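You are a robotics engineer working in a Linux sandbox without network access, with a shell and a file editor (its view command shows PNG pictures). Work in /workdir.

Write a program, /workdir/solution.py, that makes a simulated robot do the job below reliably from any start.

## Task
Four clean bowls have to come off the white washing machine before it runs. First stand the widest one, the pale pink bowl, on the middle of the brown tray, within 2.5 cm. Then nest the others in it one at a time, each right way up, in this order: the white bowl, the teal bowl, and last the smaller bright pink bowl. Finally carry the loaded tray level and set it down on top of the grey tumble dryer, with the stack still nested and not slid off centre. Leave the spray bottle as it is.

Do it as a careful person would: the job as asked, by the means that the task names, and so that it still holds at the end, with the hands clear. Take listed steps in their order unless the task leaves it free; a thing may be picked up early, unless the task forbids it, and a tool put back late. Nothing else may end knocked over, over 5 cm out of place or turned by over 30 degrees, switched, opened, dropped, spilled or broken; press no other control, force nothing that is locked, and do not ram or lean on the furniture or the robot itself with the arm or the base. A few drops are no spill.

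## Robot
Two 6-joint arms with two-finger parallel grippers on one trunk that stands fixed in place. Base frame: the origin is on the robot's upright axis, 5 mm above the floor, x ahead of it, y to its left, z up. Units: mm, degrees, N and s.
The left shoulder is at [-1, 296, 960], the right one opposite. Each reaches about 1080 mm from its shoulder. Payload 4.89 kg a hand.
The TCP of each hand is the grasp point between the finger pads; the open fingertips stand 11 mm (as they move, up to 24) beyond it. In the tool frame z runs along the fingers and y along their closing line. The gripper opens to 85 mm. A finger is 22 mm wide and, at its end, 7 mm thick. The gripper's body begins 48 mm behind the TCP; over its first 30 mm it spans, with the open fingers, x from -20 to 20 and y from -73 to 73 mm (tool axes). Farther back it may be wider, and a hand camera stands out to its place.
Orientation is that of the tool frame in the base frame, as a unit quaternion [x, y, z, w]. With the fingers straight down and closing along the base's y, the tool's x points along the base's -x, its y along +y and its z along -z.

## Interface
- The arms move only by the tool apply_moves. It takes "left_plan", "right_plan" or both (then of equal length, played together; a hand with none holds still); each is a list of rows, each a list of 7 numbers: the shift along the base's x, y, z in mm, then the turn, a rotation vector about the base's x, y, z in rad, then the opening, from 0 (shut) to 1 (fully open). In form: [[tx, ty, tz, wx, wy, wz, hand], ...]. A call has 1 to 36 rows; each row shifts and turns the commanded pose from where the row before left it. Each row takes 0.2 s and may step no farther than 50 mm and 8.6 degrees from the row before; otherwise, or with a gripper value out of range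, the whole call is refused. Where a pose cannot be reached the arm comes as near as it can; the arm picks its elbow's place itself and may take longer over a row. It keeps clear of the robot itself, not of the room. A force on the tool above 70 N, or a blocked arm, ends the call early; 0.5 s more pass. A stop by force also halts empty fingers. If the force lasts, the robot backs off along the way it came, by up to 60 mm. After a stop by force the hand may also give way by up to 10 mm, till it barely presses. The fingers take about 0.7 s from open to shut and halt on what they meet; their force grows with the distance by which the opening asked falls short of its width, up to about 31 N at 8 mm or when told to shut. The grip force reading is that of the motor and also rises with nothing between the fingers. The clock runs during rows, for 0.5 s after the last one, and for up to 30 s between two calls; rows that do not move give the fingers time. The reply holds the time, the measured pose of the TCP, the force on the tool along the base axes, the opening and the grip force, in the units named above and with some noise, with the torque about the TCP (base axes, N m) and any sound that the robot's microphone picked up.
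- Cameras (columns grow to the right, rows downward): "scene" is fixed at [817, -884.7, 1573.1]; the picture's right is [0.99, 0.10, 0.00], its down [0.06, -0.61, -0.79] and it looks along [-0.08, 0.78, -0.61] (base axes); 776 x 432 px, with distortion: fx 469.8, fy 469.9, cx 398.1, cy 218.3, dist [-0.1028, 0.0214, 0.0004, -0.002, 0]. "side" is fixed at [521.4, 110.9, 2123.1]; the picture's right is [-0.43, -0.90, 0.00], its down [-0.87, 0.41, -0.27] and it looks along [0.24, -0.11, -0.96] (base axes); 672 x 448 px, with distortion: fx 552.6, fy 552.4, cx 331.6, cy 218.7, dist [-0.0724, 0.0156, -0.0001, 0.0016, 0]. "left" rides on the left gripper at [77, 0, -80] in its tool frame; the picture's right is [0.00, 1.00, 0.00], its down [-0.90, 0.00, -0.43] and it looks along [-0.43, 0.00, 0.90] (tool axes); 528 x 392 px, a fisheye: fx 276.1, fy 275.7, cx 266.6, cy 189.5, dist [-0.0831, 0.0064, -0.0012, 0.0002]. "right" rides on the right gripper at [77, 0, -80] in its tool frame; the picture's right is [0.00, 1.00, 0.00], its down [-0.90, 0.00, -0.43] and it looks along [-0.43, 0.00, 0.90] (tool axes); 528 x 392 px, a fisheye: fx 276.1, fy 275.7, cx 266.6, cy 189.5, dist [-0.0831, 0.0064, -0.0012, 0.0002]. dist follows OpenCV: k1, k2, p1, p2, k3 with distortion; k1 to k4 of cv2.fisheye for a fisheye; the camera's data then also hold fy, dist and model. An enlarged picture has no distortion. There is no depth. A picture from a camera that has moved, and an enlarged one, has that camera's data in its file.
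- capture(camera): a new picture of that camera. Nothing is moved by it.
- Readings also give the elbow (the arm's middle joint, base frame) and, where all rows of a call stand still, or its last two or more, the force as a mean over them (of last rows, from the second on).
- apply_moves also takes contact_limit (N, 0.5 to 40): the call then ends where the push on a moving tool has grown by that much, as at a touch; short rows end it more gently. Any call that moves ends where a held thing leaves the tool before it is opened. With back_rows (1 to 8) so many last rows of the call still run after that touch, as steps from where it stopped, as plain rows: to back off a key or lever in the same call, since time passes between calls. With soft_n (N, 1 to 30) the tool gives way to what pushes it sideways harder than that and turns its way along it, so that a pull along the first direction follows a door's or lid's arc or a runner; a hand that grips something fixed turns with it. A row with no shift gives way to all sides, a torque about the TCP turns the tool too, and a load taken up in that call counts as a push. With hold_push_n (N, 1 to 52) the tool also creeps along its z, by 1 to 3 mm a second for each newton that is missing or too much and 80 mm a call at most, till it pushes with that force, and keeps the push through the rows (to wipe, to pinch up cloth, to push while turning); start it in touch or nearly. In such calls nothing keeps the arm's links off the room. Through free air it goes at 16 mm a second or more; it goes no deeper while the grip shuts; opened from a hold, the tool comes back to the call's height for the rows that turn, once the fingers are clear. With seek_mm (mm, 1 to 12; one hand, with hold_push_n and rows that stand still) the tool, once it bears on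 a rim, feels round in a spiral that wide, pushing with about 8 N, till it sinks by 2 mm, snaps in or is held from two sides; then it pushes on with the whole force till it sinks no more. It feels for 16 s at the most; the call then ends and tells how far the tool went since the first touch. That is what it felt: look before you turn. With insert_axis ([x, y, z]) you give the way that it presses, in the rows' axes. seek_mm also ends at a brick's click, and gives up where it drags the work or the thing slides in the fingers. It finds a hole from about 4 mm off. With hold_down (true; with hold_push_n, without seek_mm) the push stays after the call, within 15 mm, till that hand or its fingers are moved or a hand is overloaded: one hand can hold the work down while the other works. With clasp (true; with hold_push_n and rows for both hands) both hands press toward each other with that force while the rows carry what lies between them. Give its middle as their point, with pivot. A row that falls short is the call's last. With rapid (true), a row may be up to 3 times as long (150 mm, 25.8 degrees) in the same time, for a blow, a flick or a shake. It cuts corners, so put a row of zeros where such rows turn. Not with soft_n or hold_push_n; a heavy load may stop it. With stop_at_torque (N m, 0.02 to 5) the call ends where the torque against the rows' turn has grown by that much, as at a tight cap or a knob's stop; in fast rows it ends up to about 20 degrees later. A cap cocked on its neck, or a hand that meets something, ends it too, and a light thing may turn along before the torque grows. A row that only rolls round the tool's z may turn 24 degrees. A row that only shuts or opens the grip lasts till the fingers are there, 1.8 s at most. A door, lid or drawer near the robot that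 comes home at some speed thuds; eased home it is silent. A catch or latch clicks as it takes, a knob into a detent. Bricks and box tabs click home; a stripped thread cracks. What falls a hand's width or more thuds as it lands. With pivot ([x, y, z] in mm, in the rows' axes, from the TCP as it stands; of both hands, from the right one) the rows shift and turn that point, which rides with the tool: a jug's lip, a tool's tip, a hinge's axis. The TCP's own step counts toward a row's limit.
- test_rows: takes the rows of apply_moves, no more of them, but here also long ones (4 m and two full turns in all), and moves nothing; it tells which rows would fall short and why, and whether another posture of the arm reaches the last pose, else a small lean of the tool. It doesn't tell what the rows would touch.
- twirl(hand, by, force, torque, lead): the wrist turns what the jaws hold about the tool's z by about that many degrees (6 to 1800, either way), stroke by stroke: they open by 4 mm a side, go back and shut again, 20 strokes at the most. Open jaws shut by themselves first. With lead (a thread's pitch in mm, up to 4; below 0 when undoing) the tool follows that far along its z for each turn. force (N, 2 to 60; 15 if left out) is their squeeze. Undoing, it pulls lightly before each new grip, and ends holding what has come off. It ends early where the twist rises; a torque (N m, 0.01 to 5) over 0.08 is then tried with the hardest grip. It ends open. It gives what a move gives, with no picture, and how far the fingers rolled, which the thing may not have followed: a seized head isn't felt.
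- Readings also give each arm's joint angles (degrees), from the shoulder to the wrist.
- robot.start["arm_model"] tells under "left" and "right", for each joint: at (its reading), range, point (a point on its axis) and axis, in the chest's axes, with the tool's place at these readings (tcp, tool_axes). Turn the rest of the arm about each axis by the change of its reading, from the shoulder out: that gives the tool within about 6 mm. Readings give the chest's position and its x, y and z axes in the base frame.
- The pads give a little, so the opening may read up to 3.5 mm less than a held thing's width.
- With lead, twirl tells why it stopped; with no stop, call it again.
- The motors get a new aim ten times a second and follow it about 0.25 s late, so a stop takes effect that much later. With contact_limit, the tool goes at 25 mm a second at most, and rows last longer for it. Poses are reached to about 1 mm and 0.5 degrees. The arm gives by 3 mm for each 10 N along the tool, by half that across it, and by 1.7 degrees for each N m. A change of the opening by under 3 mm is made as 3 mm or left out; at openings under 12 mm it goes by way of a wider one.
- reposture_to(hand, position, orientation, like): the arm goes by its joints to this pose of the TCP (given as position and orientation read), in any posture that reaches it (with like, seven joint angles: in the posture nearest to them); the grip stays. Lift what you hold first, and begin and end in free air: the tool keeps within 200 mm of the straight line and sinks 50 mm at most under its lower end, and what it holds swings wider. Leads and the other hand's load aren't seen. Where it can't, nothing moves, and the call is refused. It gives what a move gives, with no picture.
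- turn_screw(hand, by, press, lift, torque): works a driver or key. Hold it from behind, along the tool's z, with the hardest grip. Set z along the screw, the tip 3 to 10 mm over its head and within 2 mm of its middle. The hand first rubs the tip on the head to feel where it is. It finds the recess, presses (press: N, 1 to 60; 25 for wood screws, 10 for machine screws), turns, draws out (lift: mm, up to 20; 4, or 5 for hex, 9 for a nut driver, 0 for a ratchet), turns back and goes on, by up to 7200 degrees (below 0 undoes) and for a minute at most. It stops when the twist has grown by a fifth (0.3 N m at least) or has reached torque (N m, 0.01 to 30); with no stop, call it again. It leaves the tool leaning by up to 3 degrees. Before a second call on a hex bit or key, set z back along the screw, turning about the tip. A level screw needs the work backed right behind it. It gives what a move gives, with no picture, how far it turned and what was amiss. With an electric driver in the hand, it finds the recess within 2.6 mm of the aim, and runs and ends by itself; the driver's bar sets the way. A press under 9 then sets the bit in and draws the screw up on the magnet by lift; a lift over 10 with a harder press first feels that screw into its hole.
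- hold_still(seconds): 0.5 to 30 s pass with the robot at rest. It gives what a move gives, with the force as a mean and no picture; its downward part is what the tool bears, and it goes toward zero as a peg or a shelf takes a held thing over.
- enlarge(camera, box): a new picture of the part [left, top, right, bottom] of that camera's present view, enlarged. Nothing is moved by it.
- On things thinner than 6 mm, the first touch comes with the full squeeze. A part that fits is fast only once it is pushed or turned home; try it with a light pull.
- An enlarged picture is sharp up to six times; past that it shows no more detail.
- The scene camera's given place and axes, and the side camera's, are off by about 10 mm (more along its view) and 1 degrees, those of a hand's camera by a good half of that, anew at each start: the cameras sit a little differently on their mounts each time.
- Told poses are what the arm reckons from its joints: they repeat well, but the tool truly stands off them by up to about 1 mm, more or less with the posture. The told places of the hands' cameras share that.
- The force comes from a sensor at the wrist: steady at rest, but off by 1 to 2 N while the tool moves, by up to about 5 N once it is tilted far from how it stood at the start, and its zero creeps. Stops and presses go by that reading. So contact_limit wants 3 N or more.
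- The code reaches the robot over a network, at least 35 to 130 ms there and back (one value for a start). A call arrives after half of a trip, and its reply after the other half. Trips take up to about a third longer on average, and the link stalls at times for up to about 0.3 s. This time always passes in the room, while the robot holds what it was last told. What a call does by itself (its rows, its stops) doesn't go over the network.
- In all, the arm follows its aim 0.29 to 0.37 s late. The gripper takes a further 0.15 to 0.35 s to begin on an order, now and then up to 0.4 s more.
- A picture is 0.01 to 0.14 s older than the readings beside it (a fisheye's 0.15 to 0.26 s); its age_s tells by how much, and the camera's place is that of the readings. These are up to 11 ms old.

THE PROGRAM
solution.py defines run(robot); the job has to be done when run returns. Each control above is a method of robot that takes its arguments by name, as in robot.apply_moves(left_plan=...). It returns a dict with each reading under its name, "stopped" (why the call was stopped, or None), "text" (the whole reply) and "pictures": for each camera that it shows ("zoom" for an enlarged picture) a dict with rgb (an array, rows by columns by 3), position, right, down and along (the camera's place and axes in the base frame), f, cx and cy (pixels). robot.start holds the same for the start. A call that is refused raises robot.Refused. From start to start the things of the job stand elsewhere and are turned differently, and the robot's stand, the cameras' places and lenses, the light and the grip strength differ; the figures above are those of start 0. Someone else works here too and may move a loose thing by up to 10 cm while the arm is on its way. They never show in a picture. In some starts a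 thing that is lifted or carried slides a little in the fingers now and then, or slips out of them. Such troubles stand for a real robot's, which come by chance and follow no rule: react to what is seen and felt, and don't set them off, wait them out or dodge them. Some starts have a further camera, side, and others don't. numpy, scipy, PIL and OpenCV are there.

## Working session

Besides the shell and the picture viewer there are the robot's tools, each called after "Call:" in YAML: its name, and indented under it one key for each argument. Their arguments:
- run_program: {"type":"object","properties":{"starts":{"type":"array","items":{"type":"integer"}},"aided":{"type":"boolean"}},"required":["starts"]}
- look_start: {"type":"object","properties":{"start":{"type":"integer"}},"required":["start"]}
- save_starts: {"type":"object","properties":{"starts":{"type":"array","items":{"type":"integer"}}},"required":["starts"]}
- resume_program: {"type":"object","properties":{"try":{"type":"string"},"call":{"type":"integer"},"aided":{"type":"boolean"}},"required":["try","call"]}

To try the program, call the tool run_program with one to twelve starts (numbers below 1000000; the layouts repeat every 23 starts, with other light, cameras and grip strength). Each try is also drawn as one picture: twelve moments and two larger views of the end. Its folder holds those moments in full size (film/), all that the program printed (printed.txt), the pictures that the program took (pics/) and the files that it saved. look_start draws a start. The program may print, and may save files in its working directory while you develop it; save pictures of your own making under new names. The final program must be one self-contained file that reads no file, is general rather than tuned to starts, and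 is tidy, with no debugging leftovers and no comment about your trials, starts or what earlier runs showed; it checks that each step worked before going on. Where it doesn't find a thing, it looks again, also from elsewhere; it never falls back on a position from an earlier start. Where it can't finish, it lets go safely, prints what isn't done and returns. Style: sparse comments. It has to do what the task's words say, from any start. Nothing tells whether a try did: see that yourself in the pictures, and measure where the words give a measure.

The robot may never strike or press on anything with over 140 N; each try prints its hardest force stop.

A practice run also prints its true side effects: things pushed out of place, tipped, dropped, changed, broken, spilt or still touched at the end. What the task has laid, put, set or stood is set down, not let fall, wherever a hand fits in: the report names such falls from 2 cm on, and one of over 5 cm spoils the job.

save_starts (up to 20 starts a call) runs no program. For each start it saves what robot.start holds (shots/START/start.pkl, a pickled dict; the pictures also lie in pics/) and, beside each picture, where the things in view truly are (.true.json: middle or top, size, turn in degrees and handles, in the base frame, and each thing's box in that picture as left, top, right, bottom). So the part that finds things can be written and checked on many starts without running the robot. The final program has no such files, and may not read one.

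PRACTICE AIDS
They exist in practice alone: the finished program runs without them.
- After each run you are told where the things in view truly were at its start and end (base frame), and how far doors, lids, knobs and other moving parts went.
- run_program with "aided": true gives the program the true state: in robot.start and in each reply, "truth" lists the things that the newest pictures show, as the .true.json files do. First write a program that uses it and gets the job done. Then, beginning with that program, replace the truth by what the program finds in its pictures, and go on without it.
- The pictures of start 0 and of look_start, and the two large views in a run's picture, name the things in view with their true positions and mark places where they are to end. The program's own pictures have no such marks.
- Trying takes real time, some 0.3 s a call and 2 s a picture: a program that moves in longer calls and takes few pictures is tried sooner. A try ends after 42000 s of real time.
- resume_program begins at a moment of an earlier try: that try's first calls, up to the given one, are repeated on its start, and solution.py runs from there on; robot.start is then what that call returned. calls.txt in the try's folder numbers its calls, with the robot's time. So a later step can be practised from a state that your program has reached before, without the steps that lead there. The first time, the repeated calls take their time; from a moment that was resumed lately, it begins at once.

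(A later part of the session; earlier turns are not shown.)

```bash
cd /workdir && cat src/4_rig.py src/4x_look.py
```

```text
# ---------------------------------------------------------------- robot and surroundings

FAST, CARRY, SLOW, CREEP = 36.0, 24.0, 8.0, 2.0  # mm a row
TOUCH = 3.5  # N


class World:
    """Where the furniture and the things of the job were last seen."""

    def __init__(self, room):
        self.room = room
        self.tray = None
        self.bowls = {}
        self.settled = ()
        self.clutter = np.zeros((0, 2))

    @property
    def top(self):
        return place(self.room)[2]

    def spot(self, box, ahead, left):
        """A point on a top, by its shares of the depth and of the width."""
        return apply(self.room, box[0] + np.array([[ahead, left, 1]]) * (box[1] - box[0]))[0]

    def inset(self, points):
        """How far points lie inside the edges of the washer's or the dryer's top."""
        local = apply(inverse(self.room), points)[..., :2]
        return -np.minimum(box_gap(local, WASHER[:, :2]), box_gap(local, DRYER[:, :2]))

    def over_tops(self, points):
        """The same, taking both tops as one."""
        return -box_gap(apply(inverse(self.room), points)[..., :2], [WASHER[0, :2], DRYER[1, :2]])

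    def off_tray(self, points):
        return box_gap(apply(inverse(self.tray), points)[..., :2], [-TRAY_HALF, TRAY_HALF])

    def stack_at(self, point, radius=35):
        """The bowls at a point, from the lowest up."""
        here = [bowl for bowl, pose in self.bowls.items() if apart(place(pose), point) < radius]
        return sorted(here, key=lambda bowl: place(self.bowls[bowl])[2] - bowl.height)

    def uppermost(self, bowl):
        return self.stack_at(place(self.bowls[bowl]))[-1]

    def seat(self, bowl):
        """Where the middle of the bowl's rim belongs."""
        index = BOWLS.index(bowl)
        return place(self.bowls[BOWLS[index - 1]] if index else self.tray) + bowl.rise * UP

    def is_seated(self, bowl):
        pose, seat = self.bowls[bowl], self.seat(bowl)
        play = 19 if bowl in self.settled else 11
        return apart(place(pose), seat) < play and abs(place(pose) - seat)[2] < 9 and tilt_of(pose) < 8 * DEG

    def is_delivered(self):
        return edge_margin(self.tray, self.room, DRYER) > 0

    def next_bowl(self):
        return next((bowl for bowl in BOWLS if not self.is_seated(bowl)), None)

    def next_step(self):
        if self.next_bowl():
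            return f"stacking the {self.next_bowl().name} on the tray"
        return None if self.is_delivered() else "carrying the tray to the dryer"

    def move_bowl(self, bowl, pose):
        """Note a bowl's pose; those that it sits in snugly must be right under it."""
        self.bowls[bowl] = pose
        under = BOWLS[:BOWLS.index(bowl)]
        offset = place(pose) - self.seat(bowl) if under and under[-1] in self.bowls else 100 * UP
        if abs(offset[2]) < 5 and 10 < length(offset[:2]) < 40 and tilt_of(pose) < 5 * DEG:
            for other in set(self.stack_at(place(self.bowls[under[-1]]))) - {bowl}:
                self.bowls[other] = shift(*offset[:2], 0) @ self.bowls[other]

    def move_tray(self, pose):
        """Note the tray's pose; if it has really moved, so has its load."""
        if self.tray is not None and length(apply(pose, TRAY_CORNERS) - apply(self.tray, TRAY_CORNERS)).max() > 12:
            self.bowls = {bowl: pose @ inverse(self.tray) @ own if self.off_tray(place(own)[None]) < 0 else own
                          for bowl, own in self.bowls.items()}
        self.tray = pose

    def note_clutter(self, views):
        cells, bare = bare_dryer(views, self.room)
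        covered = cells[~bare, :2]
        self.clutter = covered[(cdist(covered, covered) < 30).sum(axis=1) >= 4]

    def gap(self, balls, ignore=(), tops=True):
        """Clearance of the balls; without tops, the fingers may come down on tops and tray."""
        centres, radii = balls
        local = apply(inverse(self.room), centres)
        gap = box_gap(local, FURNITURE[0])
        if self.tray is not None:
            gap = np.minimum(gap, box_gap(apply(inverse(self.tray), centres), TRAY_BOX))
        if not tops:
            gap = np.where(radii <= 12, np.inf, gap)
        if len(self.bowls) < len(BOWLS) - 1:
            gap = np.minimum(gap, box_gap(local, WASHER + BOWLS[0].height * UP))
        for box in FURNITURE[1:]:
            gap = np.minimum(gap, box_gap(local, box) - 12)
        for bowl, pose in self.bowls.items():
            if bowl not in ignore:
                own = apply(inverse(pose), centres)
                half = bowl.height / 2
                excess = np.stack([length(own[..., :2]) - bowl.radius, abs(own[..., 2] + half) - half], axis=-1)
                gap = np.minimum(gap, signed_gap(excess))
        if len(self.clutter):
            aside = cdist(local.reshape(-1, 3)[:, :2], self.clutter).min(axis=1).reshape(gap.shape)
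            gap = np.minimum(gap, np.maximum(aside - 50, local[..., 2] - BOTTLE_HEIGHT))
        return (gap - radii).min(axis=-1)


class Rig:
    """Moves the hands and takes pictures."""

    def __init__(self, robot):
        self.robot = robot
        self.readings = dict(robot.start)
        self.arms = {hand: Arm(hand, robot.start) for hand in HANDS}
        self.aim = {hand: self.measured(hand) for hand in HANDS}
        self.opening = dict.fromkeys(HANDS, FULL_OPENING)
        self.mounts = {}

    def measured(self, hand):
        axes = Rotation.from_quat(self.readings[f"{hand}_orientation"]).as_matrix()
        return pose_of(self.readings[f"{hand}_position"], axes)

    def width(self, hand):
        return self.readings[f"{hand}_width"]

    def holds(self, hand):
        return self.opening[hand] == 0 and self.width(hand) > 1.2

    def posture(self, hand):
        return self.arms[hand].solve(self.aim[hand])

    def balls(self, hand):
        return self.arms[hand].balls(self.posture(hand), self.width(hand))

    def send(self, steps, **options):
        """Play the steps of each hand; returns why they were stopped, or None."""
        count, stopped = len(next(iter(steps.values()))), None
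        for part in np.array_split(np.arange(count), -(-count // 36)):
            plans = {f"{hand}_plan": [[*row, self.opening[hand] / FULL_OPENING] for row in rows[part].tolist()]
                     for hand, rows in steps.items()}
            self.readings.update(self.robot.apply_moves(**plans, **options))
            stopped = self.readings["stopped"]
            if stopped:
                break
        return stopped

    def follow(self, paths, pace, touch=False):
        """Lead the hands together along equally long lists of poses, easing in and out."""
        if not paths:
            return None
        paths = {hand: np.concatenate([self.aim[hand][None], path]) for hand, path in paths.items()}
        moves = np.array([[difference(a, b) for a, b in zip(path, path[1:])] for path in paths.values()])
        effort = np.maximum(length(moves[..., :3]), 270 * length(moves[..., 3:])).max(axis=0)
        progress = np.r_[0, np.cumsum(effort + 1e-6)]
        if progress[-1] < 0.1:
            return None
        count = int(progress[-1] / pace) + 3
        shares = np.r_[0, np.minimum(np.minimum(np.arange(count) + 1, count - np.arange(count)), 3)]
        marks = np.interp(np.cumsum(shares) / shares.sum() * progress[-1], progress, np.arange(len(progress)))
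        index = np.minimum(marks.astype(int), len(effort) - 1)
        steps = {}
        for (hand, path), move in zip(paths.items(), moves):
            rest = move[index] * (marks - index)[:, None]
            poses = pose_of(place(path[index]) + rest[:, :3], rotation(rest[:, 3:]) @ path[index, :3, :3])
            steps[hand] = np.array([difference(a, b) for a, b in zip(poses, poses[1:])] + [np.zeros(6)])
        stopped = self.send(steps, **({"contact_limit": TOUCH} if touch else {}))
        for hand, path in paths.items():
            miss = difference(self.measured(hand), path[-1])
            if length(miss[:3]) > 8 or length(miss[3:]) > 4 * DEG:
                stopped = stopped or f"the {hand} hand fell short"
        for hand, path in paths.items():
            self.aim[hand] = self.measured(hand) if stopped else path[-1]
        return stopped

    def move(self, goals, pace, touch=False):
        return self.follow({hand: goal[None] for hand, goal in goals.items()}, pace, touch)

    def raise_by(self, hands, height, pace, touch=False):
        return self.move({hand: shift(0, 0, height) @ self.aim[hand] for hand in hands}, pace, touch)

    def grip(self, hands, opening):
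        self.opening.update(dict.fromkeys(hands, float(opening)))
        self.send({hand: np.zeros((5, 6)) for hand in hands})

    def view(self, camera, picture=None):
        view = View(picture or self.robot.capture(camera=camera)["pictures"][camera], camera)
        if camera in self.mounts:
            view.pose = self.measured(camera) @ self.mounts[camera] @ inverse(self.measured(camera)) @ view.pose
        for hand in HANDS:
            centres, radii = self.balls(hand)
            in_sight = slice(-12, None) if hand == camera else slice(None)
            view.hide_balls(centres[in_sight], radii[in_sight] + 2)
        for corners in gripper_links(self.width(camera)) if camera in HANDS else ():
            view.hide(apply(self.measured(camera), corners))
        return view

    def enlarged(self, view, points):
        """A sharper view of some points from a camera that has not moved since the given view."""
        pixels, size = view.project(points), np.array(view.clear.shape[::-1])
        low = np.clip(pixels.min(axis=0), 0, size - 40)
        box = np.r_[low, np.clip(pixels.max(axis=0), low + 40, size)].astype(int).tolist()
        close = self.view(view.camera, self.robot.enlarge(camera=view.camera, box=box)["pictures"]["zoom"])
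        tones = [each.read(each.tones[0], each.project(points)) for each in (close, view)]
        close.white = view.white + np.median(tones[0] - tones[1], axis=0)
        return close

    def calibrate(self, hand, picture=None):
        """Find how the hand's camera really sits from where it sees the open finger pads."""
        view, tool, opening = self.view(hand, picture), self.measured(hand), self.width(hand)
        score = partial(pad_score, [view, view], opening)
        offsets = grid(np.arange(-16, 17), np.arange(-16, 17), np.arange(-32, 33, 2)) @ view.pose[:3, :3].T
        seen = best_fit(score, shortlist(score, pose_of(offsets) @ tool, 2, 6, 1), (1, 1, 1, 0, 0, 0), (2, 2, 1, 1, 1))
        pads = [apply(seen, grid((-16, 16), (38 * side, 55 * side), (-30, 16))) for side in (-1, 1)]
        score = partial(pad_score, [self.enlarged(view, pad) for pad in pads], opening)
        seen = best_fit(score, [seen] * 8, (0.8, 0.8, 0.8, 0.5, 0.5, 0.5), [4, 4, 4, 2, 2, 2] + [1] * 12)
        if score(seen[None], 1)[0] > 0.5:
            self.mounts[hand] = inverse(seen) @ tool
        return hand in self.mounts


class Lookout:
    """Finds the tray and the bowls in pictures and keeps the world up to date."""

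    def __init__(self, rig, world):
        self.rig, self.world = rig, world
        self.missing = set(BOWLS)

    def look(self, *hands):
        views = [self.rig.view(hand) for hand in hands]
        for view in views:
            view.balance(self.world.room)
        return views

    def screened(self, view, target=None, pose=None):
        """The view without the other bowls; given the target's pose, only without those in front of it."""
        view = copy(view)
        view.clear = view.clear.copy()
        for bowl, own in self.world.bowls.items():
            if bowl != target and (pose is None or length(place(own - view.pose)) < length(place(pose - view.pose)) - 10):
                view.hide(apply(own, bowl.hull(4)))
        return view

    def tray_guesses(self, views):
        if self.world.tray is not None:
            yield [self.world.tray] * 2
        spots = grid(np.arange(WASHER[0, 0], WASHER[1, 0], 18), np.arange(WASHER[0, 1], DRYER[1, 1], 18), [0])
        spots, brown = apply(self.world.room, spots), 0.0
        for view in views:
            tint, seen = view.tint(spots[:, None] + grid(*[np.linspace(-110, 110, 9)] * 2, [10]))
            brown = brown + (likeness(tint, TRAY_TINT) * seen).mean(axis=-1)
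        poses = pose_of(spots[np.argsort(-brown)[:300], None]) @ turn(0, 0, np.arange(0, 180, 9) * DEG)
        yield shortlist(partial(mean_support, tray_evidence, views), poses.reshape(-1, 4, 4), 10, 5, 25)

    def locate_tray(self, views):
        views = [self.screened(view) for view in views]
        known = self.world.tray
        for guesses in self.tray_guesses(views):
            spread = (10, 10, 6 if known is None else 0, 0, 0, 4)
            pose = best_fit(partial(mean_support, tray_evidence, views), guesses, spread, (8, 6, 4) + FINE)
            values, shown = appraise(tray_evidence, views, pose)
            if self.tray_ok(views, pose, values, shown):
                flipped = known is not None and pose[:3, 0] @ known[:3, 0] < 0
                self.world.move_tray(pose @ turn(0, 0, flipped * np.pi))
                return True
        return False

    def tray_ok(self, views, pose, values, shown):
        return (values > (0.38, 0.38, 0.35)).all() and shown.min() > 0.15

    def bowl_ok(self, bowl, views, pose, values, shown):
        return values[:3].mean() > 0.3 and values[3] > 0.45 and shown[1] > 0.45

    def evidence(self, bowl, pose):
        """The test for the bowl at about this pose, where another one may hide its body."""
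        beside = [own for other, own in self.world.bowls.items() if other != bowl and apart(place(own), place(pose)) < 60]
        return partial(bowl_evidence, bowl, any(place(pose - own)[2] < bowl.height - 10 for own in beside))

    def sight_bowl(self, bowl, view, guess, spread, pivot):
        """The bowl's pose near the guess as one camera sees it, with the weight of its place; or None."""
        evidence, ray = self.evidence(bowl, guess), place(guess - view.pose)
        if appraise(evidence, [self.screened(view, bowl, guess)], guess)[1, 1] < 0.45:
            return None
        if length(ray) > 0.75 * view.lens["f"]:
            view = self.rig.enlarged(view, apply(guess, bowl.hull(25)))
        views = [self.screened(view, bowl, guess)]
        pose = best_fit(partial(mean_support, evidence, views), [guess] * 4, spread, FINE, pivot=pivot)
        values, shown = appraise(evidence, views, pose)
        if not self.bowl_ok(bowl, views, pose, values, shown):
            return None
        across = np.eye(3) - 0.9 * np.outer(unit(ray), unit(ray))
        return pose, across * (values[:3].mean() * shown[1] / (length(ray) + 300)) ** 2

    def measure_bowl(self, bowl, views, guess, spread=(5, 5, 3, 2, 2, 0), pivot=np.eye(4)):
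        """The bowl's exact pose, from all cameras that show it; None if it is not near the guess."""
        sightings = [self.sight_bowl(bowl, view, guess, spread, pivot) for view in views]
        sightings = [each for each in sightings if each and length(place((each[0] - guess) @ pivot)) < 14]
        if not sightings:
            return None
        poses, weights = map(np.array, zip(*sightings))
        position = np.linalg.solve(weights.sum(axis=0), np.einsum("kij,kj->i", weights, place(poses)))
        return pose_of(position, Rotation.from_matrix(poses[:, :3, :3]).mean(weights.trace(0, 1, 2)).as_matrix())

    def bowl_guesses(self, bowl, views):
        """Likely poses: where it was, in the bowl under that, standing anywhere on the tops, or lying askew."""
        world, last = self.world, self.world.bowls.get(bowl)
        if last is not None:
            yield last
            under = [other for other in world.stack_at(place(last), 80) if other != bowl]
            if under:
                yield shift(0, 0, BOWLS[1 if under[-1] == BOWLS[0] else 2].rise) @ world.bowls[under[-1]]
        spots = grid(np.arange(WASHER[0, 0], WASHER[1, 0], 6), np.arange(WASHER[0, 1], DRYER[1, 1], 6), [bowl.height])
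        spots = apply(world.room, spots[spots[:, 1] < WASHER[1, 1]] if last is None else spots)
        if last is not None:
            spots = spots[apart(spots, place(last)) < 300]
        for other, pose in world.bowls.items():
            spots = spots[(apart(spots, place(pose)) > 95) | (other == bowl)]
        spots[world.off_tray(spots) < 0, 2] += TRAY_FLOOR
        score = partial(mean_support, partial(bowl_evidence, bowl, False), [self.screened(view, bowl) for view in views])
        yield from self.likeliest(score, pose_of(spots), (4, 4, 2, 0, 0, 0))
        if last is not None:
            states = RNG.normal((*place(last)[:2], world.top + 75, 0, 0, 0), (55, 55, 18, 0.3, 0.3, 0), (30000, 6))
            score = partial(mean_support, partial(bowl_evidence, bowl, True), views)
            yield from self.likeliest(score, free_pose(states), (10, 10, 10, 12, 12, 0))

    @staticmethod
    def likeliest(score, poses, spread):
        rough = shortlist(score, poses, 0.6 * spread[0], 10, 15)
        found = np.array([fit(score, pose, spread, (0.6 * spread[0],) + FINE, size=100) for pose in rough])
        return [pose for pose in shortlist(score, found, 1, 3, 15) if score(pose[None], 1)[0] > UNSEEN + 0.03]

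    def locate_bowl(self, bowl, views, earlier=()):
        """Find the bowl with the cameras where they now are; earlier views help to guess."""
        self.missing.add(bowl)
        for guess in self.bowl_guesses(bowl, [*views, *earlier]):
            pose = self.measure_bowl(bowl, views, guess)
            if pose is not None:
                self.world.move_bowl(bowl, righted(pose) if tilt_of(pose) < 4 * DEG else pose)
                self.missing.remove(bowl)
                return True
        return False

    def review(self, views, held=None):
        """Look for any bowl that the views show to be gone from its place."""
        for bowl, pose in list(self.world.bowls.items()):
            if bowl != held and [other for other in self.world.stack_at(place(pose)) if other != held][-1] == bowl:
                evidence, clear = self.evidence(bowl, pose), [self.screened(view, bowl, pose) for view in views]
                pose = fit(partial(mean_support, evidence, clear), pose, (2, 2, 1, 0, 0, 0), FINE[3:], size=50)
                values, shown = appraise(evidence, clear, pose)
                if bowl in self.missing or self.gone(bowl, clear, pose, values, shown):
                    self.locate_bowl(bowl, views)

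    def gone(self, bowl, views, pose, values, shown):
        return shown[1] > 0.7 and values[:3].mean() < 0.25
```

```bash
cd /workdir && cat src/5_plan.py
```

```text
# ---------------------------------------------------------------- planning

STANDOFF = 45.0
BOWL_LIFT, TRAY_LIFT = 34.0, 25.0
MARGINS, OVERHANGS = (12, 28, 50, 85, 130), (-15, -35, -60)  # from the tray to the dryer's edges


def pinch(lean, sway, side):
    """Tool axes that pinch a wall facing +x: leaning out over it and swayed along it."""
    return turn(0, lean, 0) @ turn(sway, 0, 0) @ turn(0, 0, side * np.pi / 2) @ turn(np.pi, 0, 0)


def rim_grasp(bowl, around, extra, sway, side):
    """Tool poses in the bowl's frame; extra is lean beyond that of the wall."""
    wall = turn(0, 0, around) @ shift(bowl.radius - 2.8, 0, 0) @ turn(0, bowl.flare, 0) @ shift(0, 0, -bowl.depth / 2)
    return wall @ pinch(extra, sway, side) @ shift(0, 0, bowl.depth / 2 - TIP - 6 * abs(np.sin(sway)))


def tray_grasp(site, lean, sway, side):
    """Tool poses in the tray's frame that pinch its wall at (x, y, facing), fingertips just clear."""
    axes = pinch(lean, sway, side)
    corners = apply(axes, grid((-11, 11), np.outer((-1, 1), (TRAY_OPENING / 2, TRAY_OPENING / 2 + 7)).ravel(), [0]))
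    height = 1.2 + (np.where(corners[..., 0] < 0, TRAY_FLOOR, 0) - corners[..., 2]).max(axis=-1)
    inward = (TRAY_HEIGHT - height) / 2 * np.tan(lean)
    return level_pose([*site[:2], 0, site[2]]) @ shift(-inward, 0, height) @ axes @ shift(0, 0, -TIP)


def withdrawn(tool, distance):
    """The tool drawn up off a wall between its fingers."""
    closing = tool[..., :3, 1]
    return pose_of(distance * unit(UP - closing * closing[..., 2:])) @ tool


def edge_margin(trays, room, box):
    """How far the tray stays inside the edges of a top."""
    corners = apply(inverse(room) @ trays, TRAY_CORNERS)[..., :2]
    return np.minimum(corners - box[0, :2], box[1, :2] - corners).min(axis=(-1, -2))


TRAY_OPENING = 22.0
END, SIDE = TRAY_HALF - TRAY_WALL / 2
# Places on the tray's wall as (x, y, facing, cost); the second hand takes the opposite one.
TRAY_SITES = [(END, y, 0, abs(y) / 60) for y in (0, -25, 25, -50, 50)]
TRAY_SITES += [(x, SIDE, np.pi / 2, 1.2) for x in (-100, 100)]
TRAY_STYLES = grid(np.array([0, 8, 16, 24, 32]) * DEG, np.array([0, -15, 15, -30, 30, -45, 45, -57, 57]) * DEG, (-1, 1))
TRAY_STYLE_COSTS = length(TRAY_STYLES[:, :2] / [12 * DEG, 35 * DEG]) ** 2


class Planner:
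    """Chooses grasps, viewpoints and routes that the arms can reach without touching anything."""

    def __init__(self, rig, world):
        self.rig, self.world = rig, world
        self.setbacks = 0

    def varied(self, costs):
        """The costs, shuffled a little after repeated setbacks so that something else is tried."""
        return costs + np.clip(self.setbacks - 1, 0, 3) * 0.6 * RNG.random(np.shape(costs))

    def gap(self, hand, postures, opening=TRAVEL_OPENING, alone=True, **options):
        arm = self.rig.arms[hand]
        gap = np.full(postures.shape[:-1], -np.inf)
        usable = arm.slack(postures) > -2 * DEG
        if usable.any():
            balls = arm.balls(postures[usable], opening)
            gaps = [self.world.gap(balls, **options), arm.own_gap(balls)]
            if not alone:
                gaps.append(balls_gap(balls, self.rig.balls(OTHER[hand])) - 15)
            gap[usable] = np.min(gaps, axis=0)
        return gap

    def strain(self, hand, poses, least=2.0, ample=15.0, **options):
        """Cost of tool poses: zero when at ease, infinite when out of reach or too near anything."""
        postures = self.rig.arms[hand].solve(poses)
        slack, gap = Arm.slack(postures), self.gap(hand, postures, **options)
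        cost = np.clip(1 - slack / (16 * DEG), 0, 1) ** 2 + np.clip((ample - gap) / (ample - least), 0, 1) ** 2
        return np.where((slack > 0) & (gap > least), 1.5 * cost, np.inf)

    def effort(self, hand, poses):
        return length(self.rig.arms[hand].solve(poses) - self.rig.posture(hand))

    def route(self, hand, goal):
        """Legs of tool poses that bring the empty hand to the goal, or None."""
        arm, opening = self.rig.arms[hand], max(self.rig.width(hand), TRAVEL_OPENING)
        ends = np.array([self.rig.aim[hand], goal])
        postures = arm.solve(ends)
        end_gaps = self.gap(hand, postures, opening, alone=False)

        def is_free(margin, states):
            wanted = np.minimum(margin, (end_gaps - 3 + 2.4 * margin * cdist(states, postures)).min(axis=1))
            return self.gap(hand, states, opening, alone=False) > wanted

        for margin in (25, 10) if end_gaps[1] > 0 else ():
            steps = RNG.normal((0, 0, 60, 0, 0, 0), (140, 140, 70, 0.2, 0.2, 0.2), (400, 6)) * RNG.random((400, 1))
            near = ends[RNG.integers(2, size=len(steps))]
            nearby = arm.solve(pose_of(place(near) + steps[:, :3], rotation(steps[:, 3:]) @ near[:, :3, :3]))
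            between = RNG.normal(postures[0] + RNG.random((200, 1)) * (postures[1] - postures[0]), 0.35)
            legs = find_route(*postures, RNG.permutation(np.vstack([nearby, between])), partial(is_free, margin),
                              np.array([1, 1, 1.3, 2, 2, 5]) * DEG)
            if legs:
                return [arm.tool(leg) for leg in legs]
        return None

    def viewpoints(self, hand, target, avoid=None, distance=340.0):
        """Tool poses, best first, that show the target and stay clear of the other hand's poses."""
        around, steep, far = grid(np.arange(0, 360, 15) * DEG, np.array([15, 30, 42, 54, 66]) * DEG,
                                  distance * np.array([0.85, 1, 1.25, 1.6, 2.1])).T
        eye = target + far[:, None] * (np.sin(steep)[:, None] * heading(around) + np.cos(steep)[:, None] * UP)
        poses = pose_of(eye) @ turn(0, 0, around) @ pinch(steep - 15 * DEG, 0, 0) @ shift(-77, 0, 80)
        cost = self.strain(hand, poses, 35, 70) + 2.5 * abs(np.log(far / distance)) + abs(steep - 35 * DEG)
        cost = self.varied(cost + 0.3 * self.effort(hand, poses))
        arm, other = self.rig.arms[hand], self.rig.arms[OTHER[hand]]
        taken = self.rig.aim[OTHER[hand]][None]
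        others = other.balls(other.solve(taken if avoid is None else np.concatenate([taken, avoid])))
        for i in np.flatnonzero(np.isfinite(cost)):
            sight = np.linspace(eye[i], target, 12)[:-3]
            cost[i] += 1.5 * (balls_gap((sight, np.zeros(len(sight))), others)[-1] < 25)
            shelved = box_gap(apply(inverse(self.world.room), sight), SHELF).min() < 30
            if shelved or balls_gap(arm.balls(arm.solve(poses[i])), others).min() < 60:
                cost[i] = np.inf
        return poses[ranked(cost)]

    def hover(self, bowl, point):
        """The height of the rim at which a held bowl clears what stands at a point."""
        world = self.world
        rims = [place(pose)[2] + other.radius * np.sin(tilt_of(pose)) for other, pose in world.bowls.items()
                if other != bowl and apart(place(pose), point) < bowl.radius + other.radius - 5]
        return max([world.top + BOWL_LIFT] + [rim + 14 for rim in rims]) + bowl.height

    def bowl_grasps(self, bowl, seat):
        """(hand, tool pose), best first, from which the bowl can be taken to the seat."""
        extras, sways = np.arange(0, 41, 8) * DEG, np.array([0, -18, 18]) * DEG
        arounds, options = np.arange(0, 360, 15) * DEG, []
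        targets = shift(*seat[:2], [[seat[2]], [self.hover(bowl, seat)]])
        pose = self.world.bowls[bowl]
        for hand, sway, side in product(HANDS, sways, (-1, 1)):
            setting = targets @ rim_grasp(bowl, arounds, 0, sway, side)
            set_cost = self.strain(hand, setting, ignore=[bowl, *self.world.stack_at(seat)], tops=False).max(axis=0)
            around, extra = grid(arounds, extras).T
            poses = pose @ rim_grasp(bowl, around - yaw_of(pose), extra, sway, side)
            cost = self.strain(hand, poses, ignore=self.world.stack_at(place(pose)), tops=False)
            cost += self.strain(hand, poses @ shift(0, 0, -STANDOFF)) + 0.15 * self.effort(hand, poses)
            cost += extra / (12 * DEG) + abs(sway) / (14 * DEG) + 12 * heading(around) @ pose[:3, 2]
            cost = self.varied(cost + (set_cost + 0.3 * abs(wrap(around[:, None] - arounds))).min(axis=1))
            options += [(cost[i], hand, poses[i]) for i in ranked(cost)[:3]]
        return [option[1:] for option in sorted(options, key=lambda option: option[0])]

    def free_seats(self, bowl):
        """Bare places on the tops for the bowl's rim, those best in reach of both hands first."""
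        world = self.world
        seats = apply(world.room, grid(np.arange(-200, 150, 35), np.arange(WASHER[0, 1], -150, 35), [bowl.height]))
        free = (world.inset(seats) > 65) & (world.off_tray(seats) > bowl.radius + 20)
        for other, pose in world.bowls.items():
            free &= (apart(seats, place(pose)) > bowl.radius + other.radius + 25) | (other == bowl)
        return seats[np.argsort(np.max([apart(seats, arm.base) for arm in self.rig.arms.values()], axis=0) + 1e4 * ~free)]

    def bowl_way(self, hand, bowl, grasp, seat):
        """Legs of tool poses that bring a held bowl low to the side of its seat, and legs on over it."""
        world, arm, hover = self.world, self.rig.arms[hand], self.hover(bowl, seat)
        now = self.rig.aim[hand] @ inverse(grasp)
        tilt = difference(np.eye(4), inverse(righted(now)) @ now)[3:]
        # A state is the rim's x, y, z and yaw, and the share of its present tilt that is left.
        start = np.r_[place(now)[:2], self.hover(bowl, place(now)), yaw_of(righted(now)), 1]
        radius = min(apart(place(now), seat), bowl.radius + BOWLS[0].radius + 22)
        others = {other: pose for other, pose in world.bowls.items() if other != bowl}

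        def tools(states):
            return level_pose(states[..., :4]) @ pose_of((0, 0, 0), rotation(states[..., 4:] * tilt)) @ grasp

        def is_free(states):
            free = self.gap(hand, arm.solve(tools(states)), bowl.wall, ignore=[bowl]) > least
            free &= world.over_tops(states[:, :3]) > min(60, world.over_tops(np.array([start[:3], seat])).min() - 1)
            for other, pose in others.items():
                above = states[:, 2] - place(pose)[2] - bowl.height - other.radius * np.sin(tilt_of(pose))
                wanted = min(bowl.radius + other.radius + 14, apart(start[:3], place(pose)) - 1)
                free &= (above > 6) | (apart(states[:, :3], place(pose)) > wanted)
            return free

        least = min(5, self.gap(hand, arm.solve(tools(start[None])), bowl.wall, ignore=[bowl])[0] - 2)
        spin, swing = grid(np.arange(-270, 271, 15) * DEG, np.array([0, -30, 30, -60, 60, -100, 100]) * DEG).T
        over = [*seat[:2], hover, start[3], 0] + np.outer(spin, [0, 0, 0, 1, 0])
        high = over + np.pad(radius * heading(bearing(start[:3] - seat) + swing), ((0, 0), (0, 2)))
        low, seated = high.copy(), over.copy()
        high[:, 2], low[:, 2], seated[:, 2] = max(hover, start[2]), start[2], seat[2]
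        stops = tools(np.stack([low, high, over, seated], axis=1))
        ignore = [bowl, *world.stack_at(seat)]
        cost = self.strain(hand, stops, opening=RELEASE_OPENING, ignore=ignore, tops=False).max(axis=1)
        rolled = arm.solve(stops)[..., 5] - self.rig.posture(hand)[5]
        cost[(abs(rolled + spin[:, None]).max(axis=1) > np.pi) | ~is_free(low)] = np.inf
        for i in ranked(cost + 0.3 * abs(spin) + 0.4 * abs(swing))[:12]:
            onward = [np.linspace(low[i], high[i], 6), np.linspace(high[i], over[i], 12)]
            if is_free(np.vstack(onward)).all():
                nodes = RNG.normal(start + RNG.random((500, 1)) * (low[i] - start), (110, 110, 0, 0.3, 0))
                nodes[::4, 2] += 45
                legs = find_route(start, low[i], nodes, is_free, np.array([8, 8, 2, 3 * DEG, 0.3]))
                if legs:
                    return [[tools(leg) for leg in part] for part in (legs, onward)]
        return None

    def tray_holds(self, tray):
        """For each hand and place on the wall: the grasps in the tray's frame that it can take, with costs."""
        holds = {}
        for hand, (index, site), flip in product(HANDS, enumerate(TRAY_SITES), (0, 1)):
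            grasps = turn(0, 0, flip * np.pi) @ tray_grasp(site, *TRAY_STYLES.T)
            cost = self.varied(TRAY_STYLE_COSTS + site[3] + self.hold_strain(hand, tray, grasps))
            holds[hand, index, flip] = grasps[np.isfinite(cost)], cost[np.isfinite(cost)]
        return holds

    def with_tray_at(self, tray):
        world = copy(self.world)
        world.move_tray(tray)
        return Planner(self.rig, world)

    def hold_strain(self, hand, tray, grasps):
        poses = np.stack([tray @ grasps, withdrawn(tray @ grasps, STANDOFF)])
        return self.with_tray_at(tray).strain(hand, poses, 0, 10, opening=TRAY_OPENING, tops=False).max(axis=0)

    def can_lead(self, grasps, trays):
        """Whether the hands can come down, follow the tray and leave, clear of the room and of each other."""
        balls = []
        for hand, grasp in grasps.items():
            tools = shift(0, 0, TRAY_LIFT) @ trays @ grasp
            ends = withdrawn(trays[[0, -1]] @ grasp, STANDOFF)
            states = self.rig.arms[hand].solve(np.concatenate([ends[:1], tools, ends[1:]]))
            if abs(np.diff(states, axis=0)).max() > 1 or self.gap(hand, states, 4, ignore=BOWLS, tops=False).min() < 0:
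                return False
            balls.append(self.rig.arms[hand].balls(states))
        return len(balls) < 2 or balls_gap(*balls).min() > 20

    def tray_carry(self, tray, margins):
        """The best (grasps of both hands, goal) for carrying the tray to the dryer, or None."""
        goals, costs = self.dryer_places(tray, margins)
        holds, best, least = self.tray_holds(tray), None, np.inf
        pairs = [[holds[hand, index, flip ^ k] for k, hand in enumerate(HANDS)]
                 for index, flip in product(range(len(TRAY_SITES)), (0, 1))]
        pairs = [pair for pair in pairs if all(len(cost) for _, cost in pair)]
        for i, pair in product(ranked(costs), pairs):
            if costs[i] + sum(cost.min() for _, cost in pair) > least - 0.5:
                continue
            if any(Arm.slack(self.rig.arms[hand].solve(goals[i] @ grasps)).max() < 0
                   for hand, (grasps, _) in zip(HANDS, pair)):
                continue
            left, right = (cost + self.hold_strain(hand, goals[i], grasps) for hand, (grasps, cost) in zip(HANDS, pair))
            total = (left[:, None] + right + costs[i]).ravel()
            for k in ranked(total)[:10]:
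                grasps = dict(zip(HANDS, (pair[0][0][k // len(right)], pair[1][0][k % len(right)])))
                if total[k] < least and self.can_lead(grasps, line(tray, goals[i], 14)):
                    best, least = (grasps, goals[i]), total[k]
        return best

    def dryer_places(self, tray, margins):
        """Poses for the tray on the dryer, with costs that favour little turning and room to the edges."""
        world = self.world
        yaws = np.r_[yaw_of(tray) - yaw_of(world.room), np.arange(0, 360, 15) * DEG]
        front, side, yaw = grid(margins, margins, yaws[abs(wrap(yaws - yaws[0])) < 125 * DEG]).T
        inset = vector(front, side, 0) - apply(turn(0, 0, yaw), TRAY_CORNERS).min(axis=1)
        poses = world.room @ level_pose(np.c_[(DRYER[0] + inset) * [1, 1, 0], yaw])
        cost = abs(wrap(yaw - yaws[0])) + length(place(poses - tray)) / 400
        cost += 35 / np.maximum(np.minimum(front, side), 4) - (np.minimum(front, 0) + np.minimum(side, 0)) / 40
        cost[inset[:, :2].min(axis=1) < 55] = np.inf
        for point in apply(world.room, np.pad(world.clutter, ((0, 0), (0, 1)))):
            cost[box_gap(apply(inverse(poses), point[None])[:, 0, :2], [-TRAY_HALF, TRAY_HALF]) < 55] = np.inf
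        return poses, cost

    def tray_slide(self, tray, goals):
        """(grasp of one hand, goal) for the first of the goals that a hand can slide the tray to, or None."""
        holds = self.tray_holds(tray)
        for goal in goals:
            options = [(cost, {hand: grasp}) for (hand, *_), (grasps, costs) in holds.items()
                       for grasp, cost in zip(grasps, costs + self.hold_strain(hand, goal, grasps)) if cost < np.inf]
            for _, grasps in sorted(options, key=lambda option: option[0])[:10]:
                if self.can_lead(grasps, line(tray, goal)):
                    return grasps, goal
        return None

    def tray_move(self):
        """The next (grasps, goal) for the tray, or None.

        It takes both hands to keep it level. Where their common reach begins after its place on the
        washer, or ends at the dryer's edge, one hand slides it over that short stretch.
        """
        tray, room = self.world.tray, self.world.room
        if place(inverse(room) @ tray)[1] > DRYER[0, 1]:
            goals, costs = self.dryer_places(tray, MARGINS[:2])
            return self.tray_carry(tray, MARGINS) or self.tray_slide(tray, goals[ranked(costs)])
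        yaws = yaw_of(tray) - yaw_of(room) + np.arange(-40, 41, 20) * DEG
        goals = room @ level_pose(grid(WASHER[0, 0] + [95, 135], WASHER[1, 1] - [145, 200, 260], [0], yaws))
        travel = length(apply(goals - tray, TRAY_CORNERS)).max(axis=1)
        goals = goals[ranked(np.where(edge_margin(goals, room, WASHER) > -20, travel, np.inf))]
        carry = partial(self.tray_carry, margins=MARGINS + OVERHANGS)
        return carry(tray) or self.tray_slide(tray, filter(carry, goals))
```

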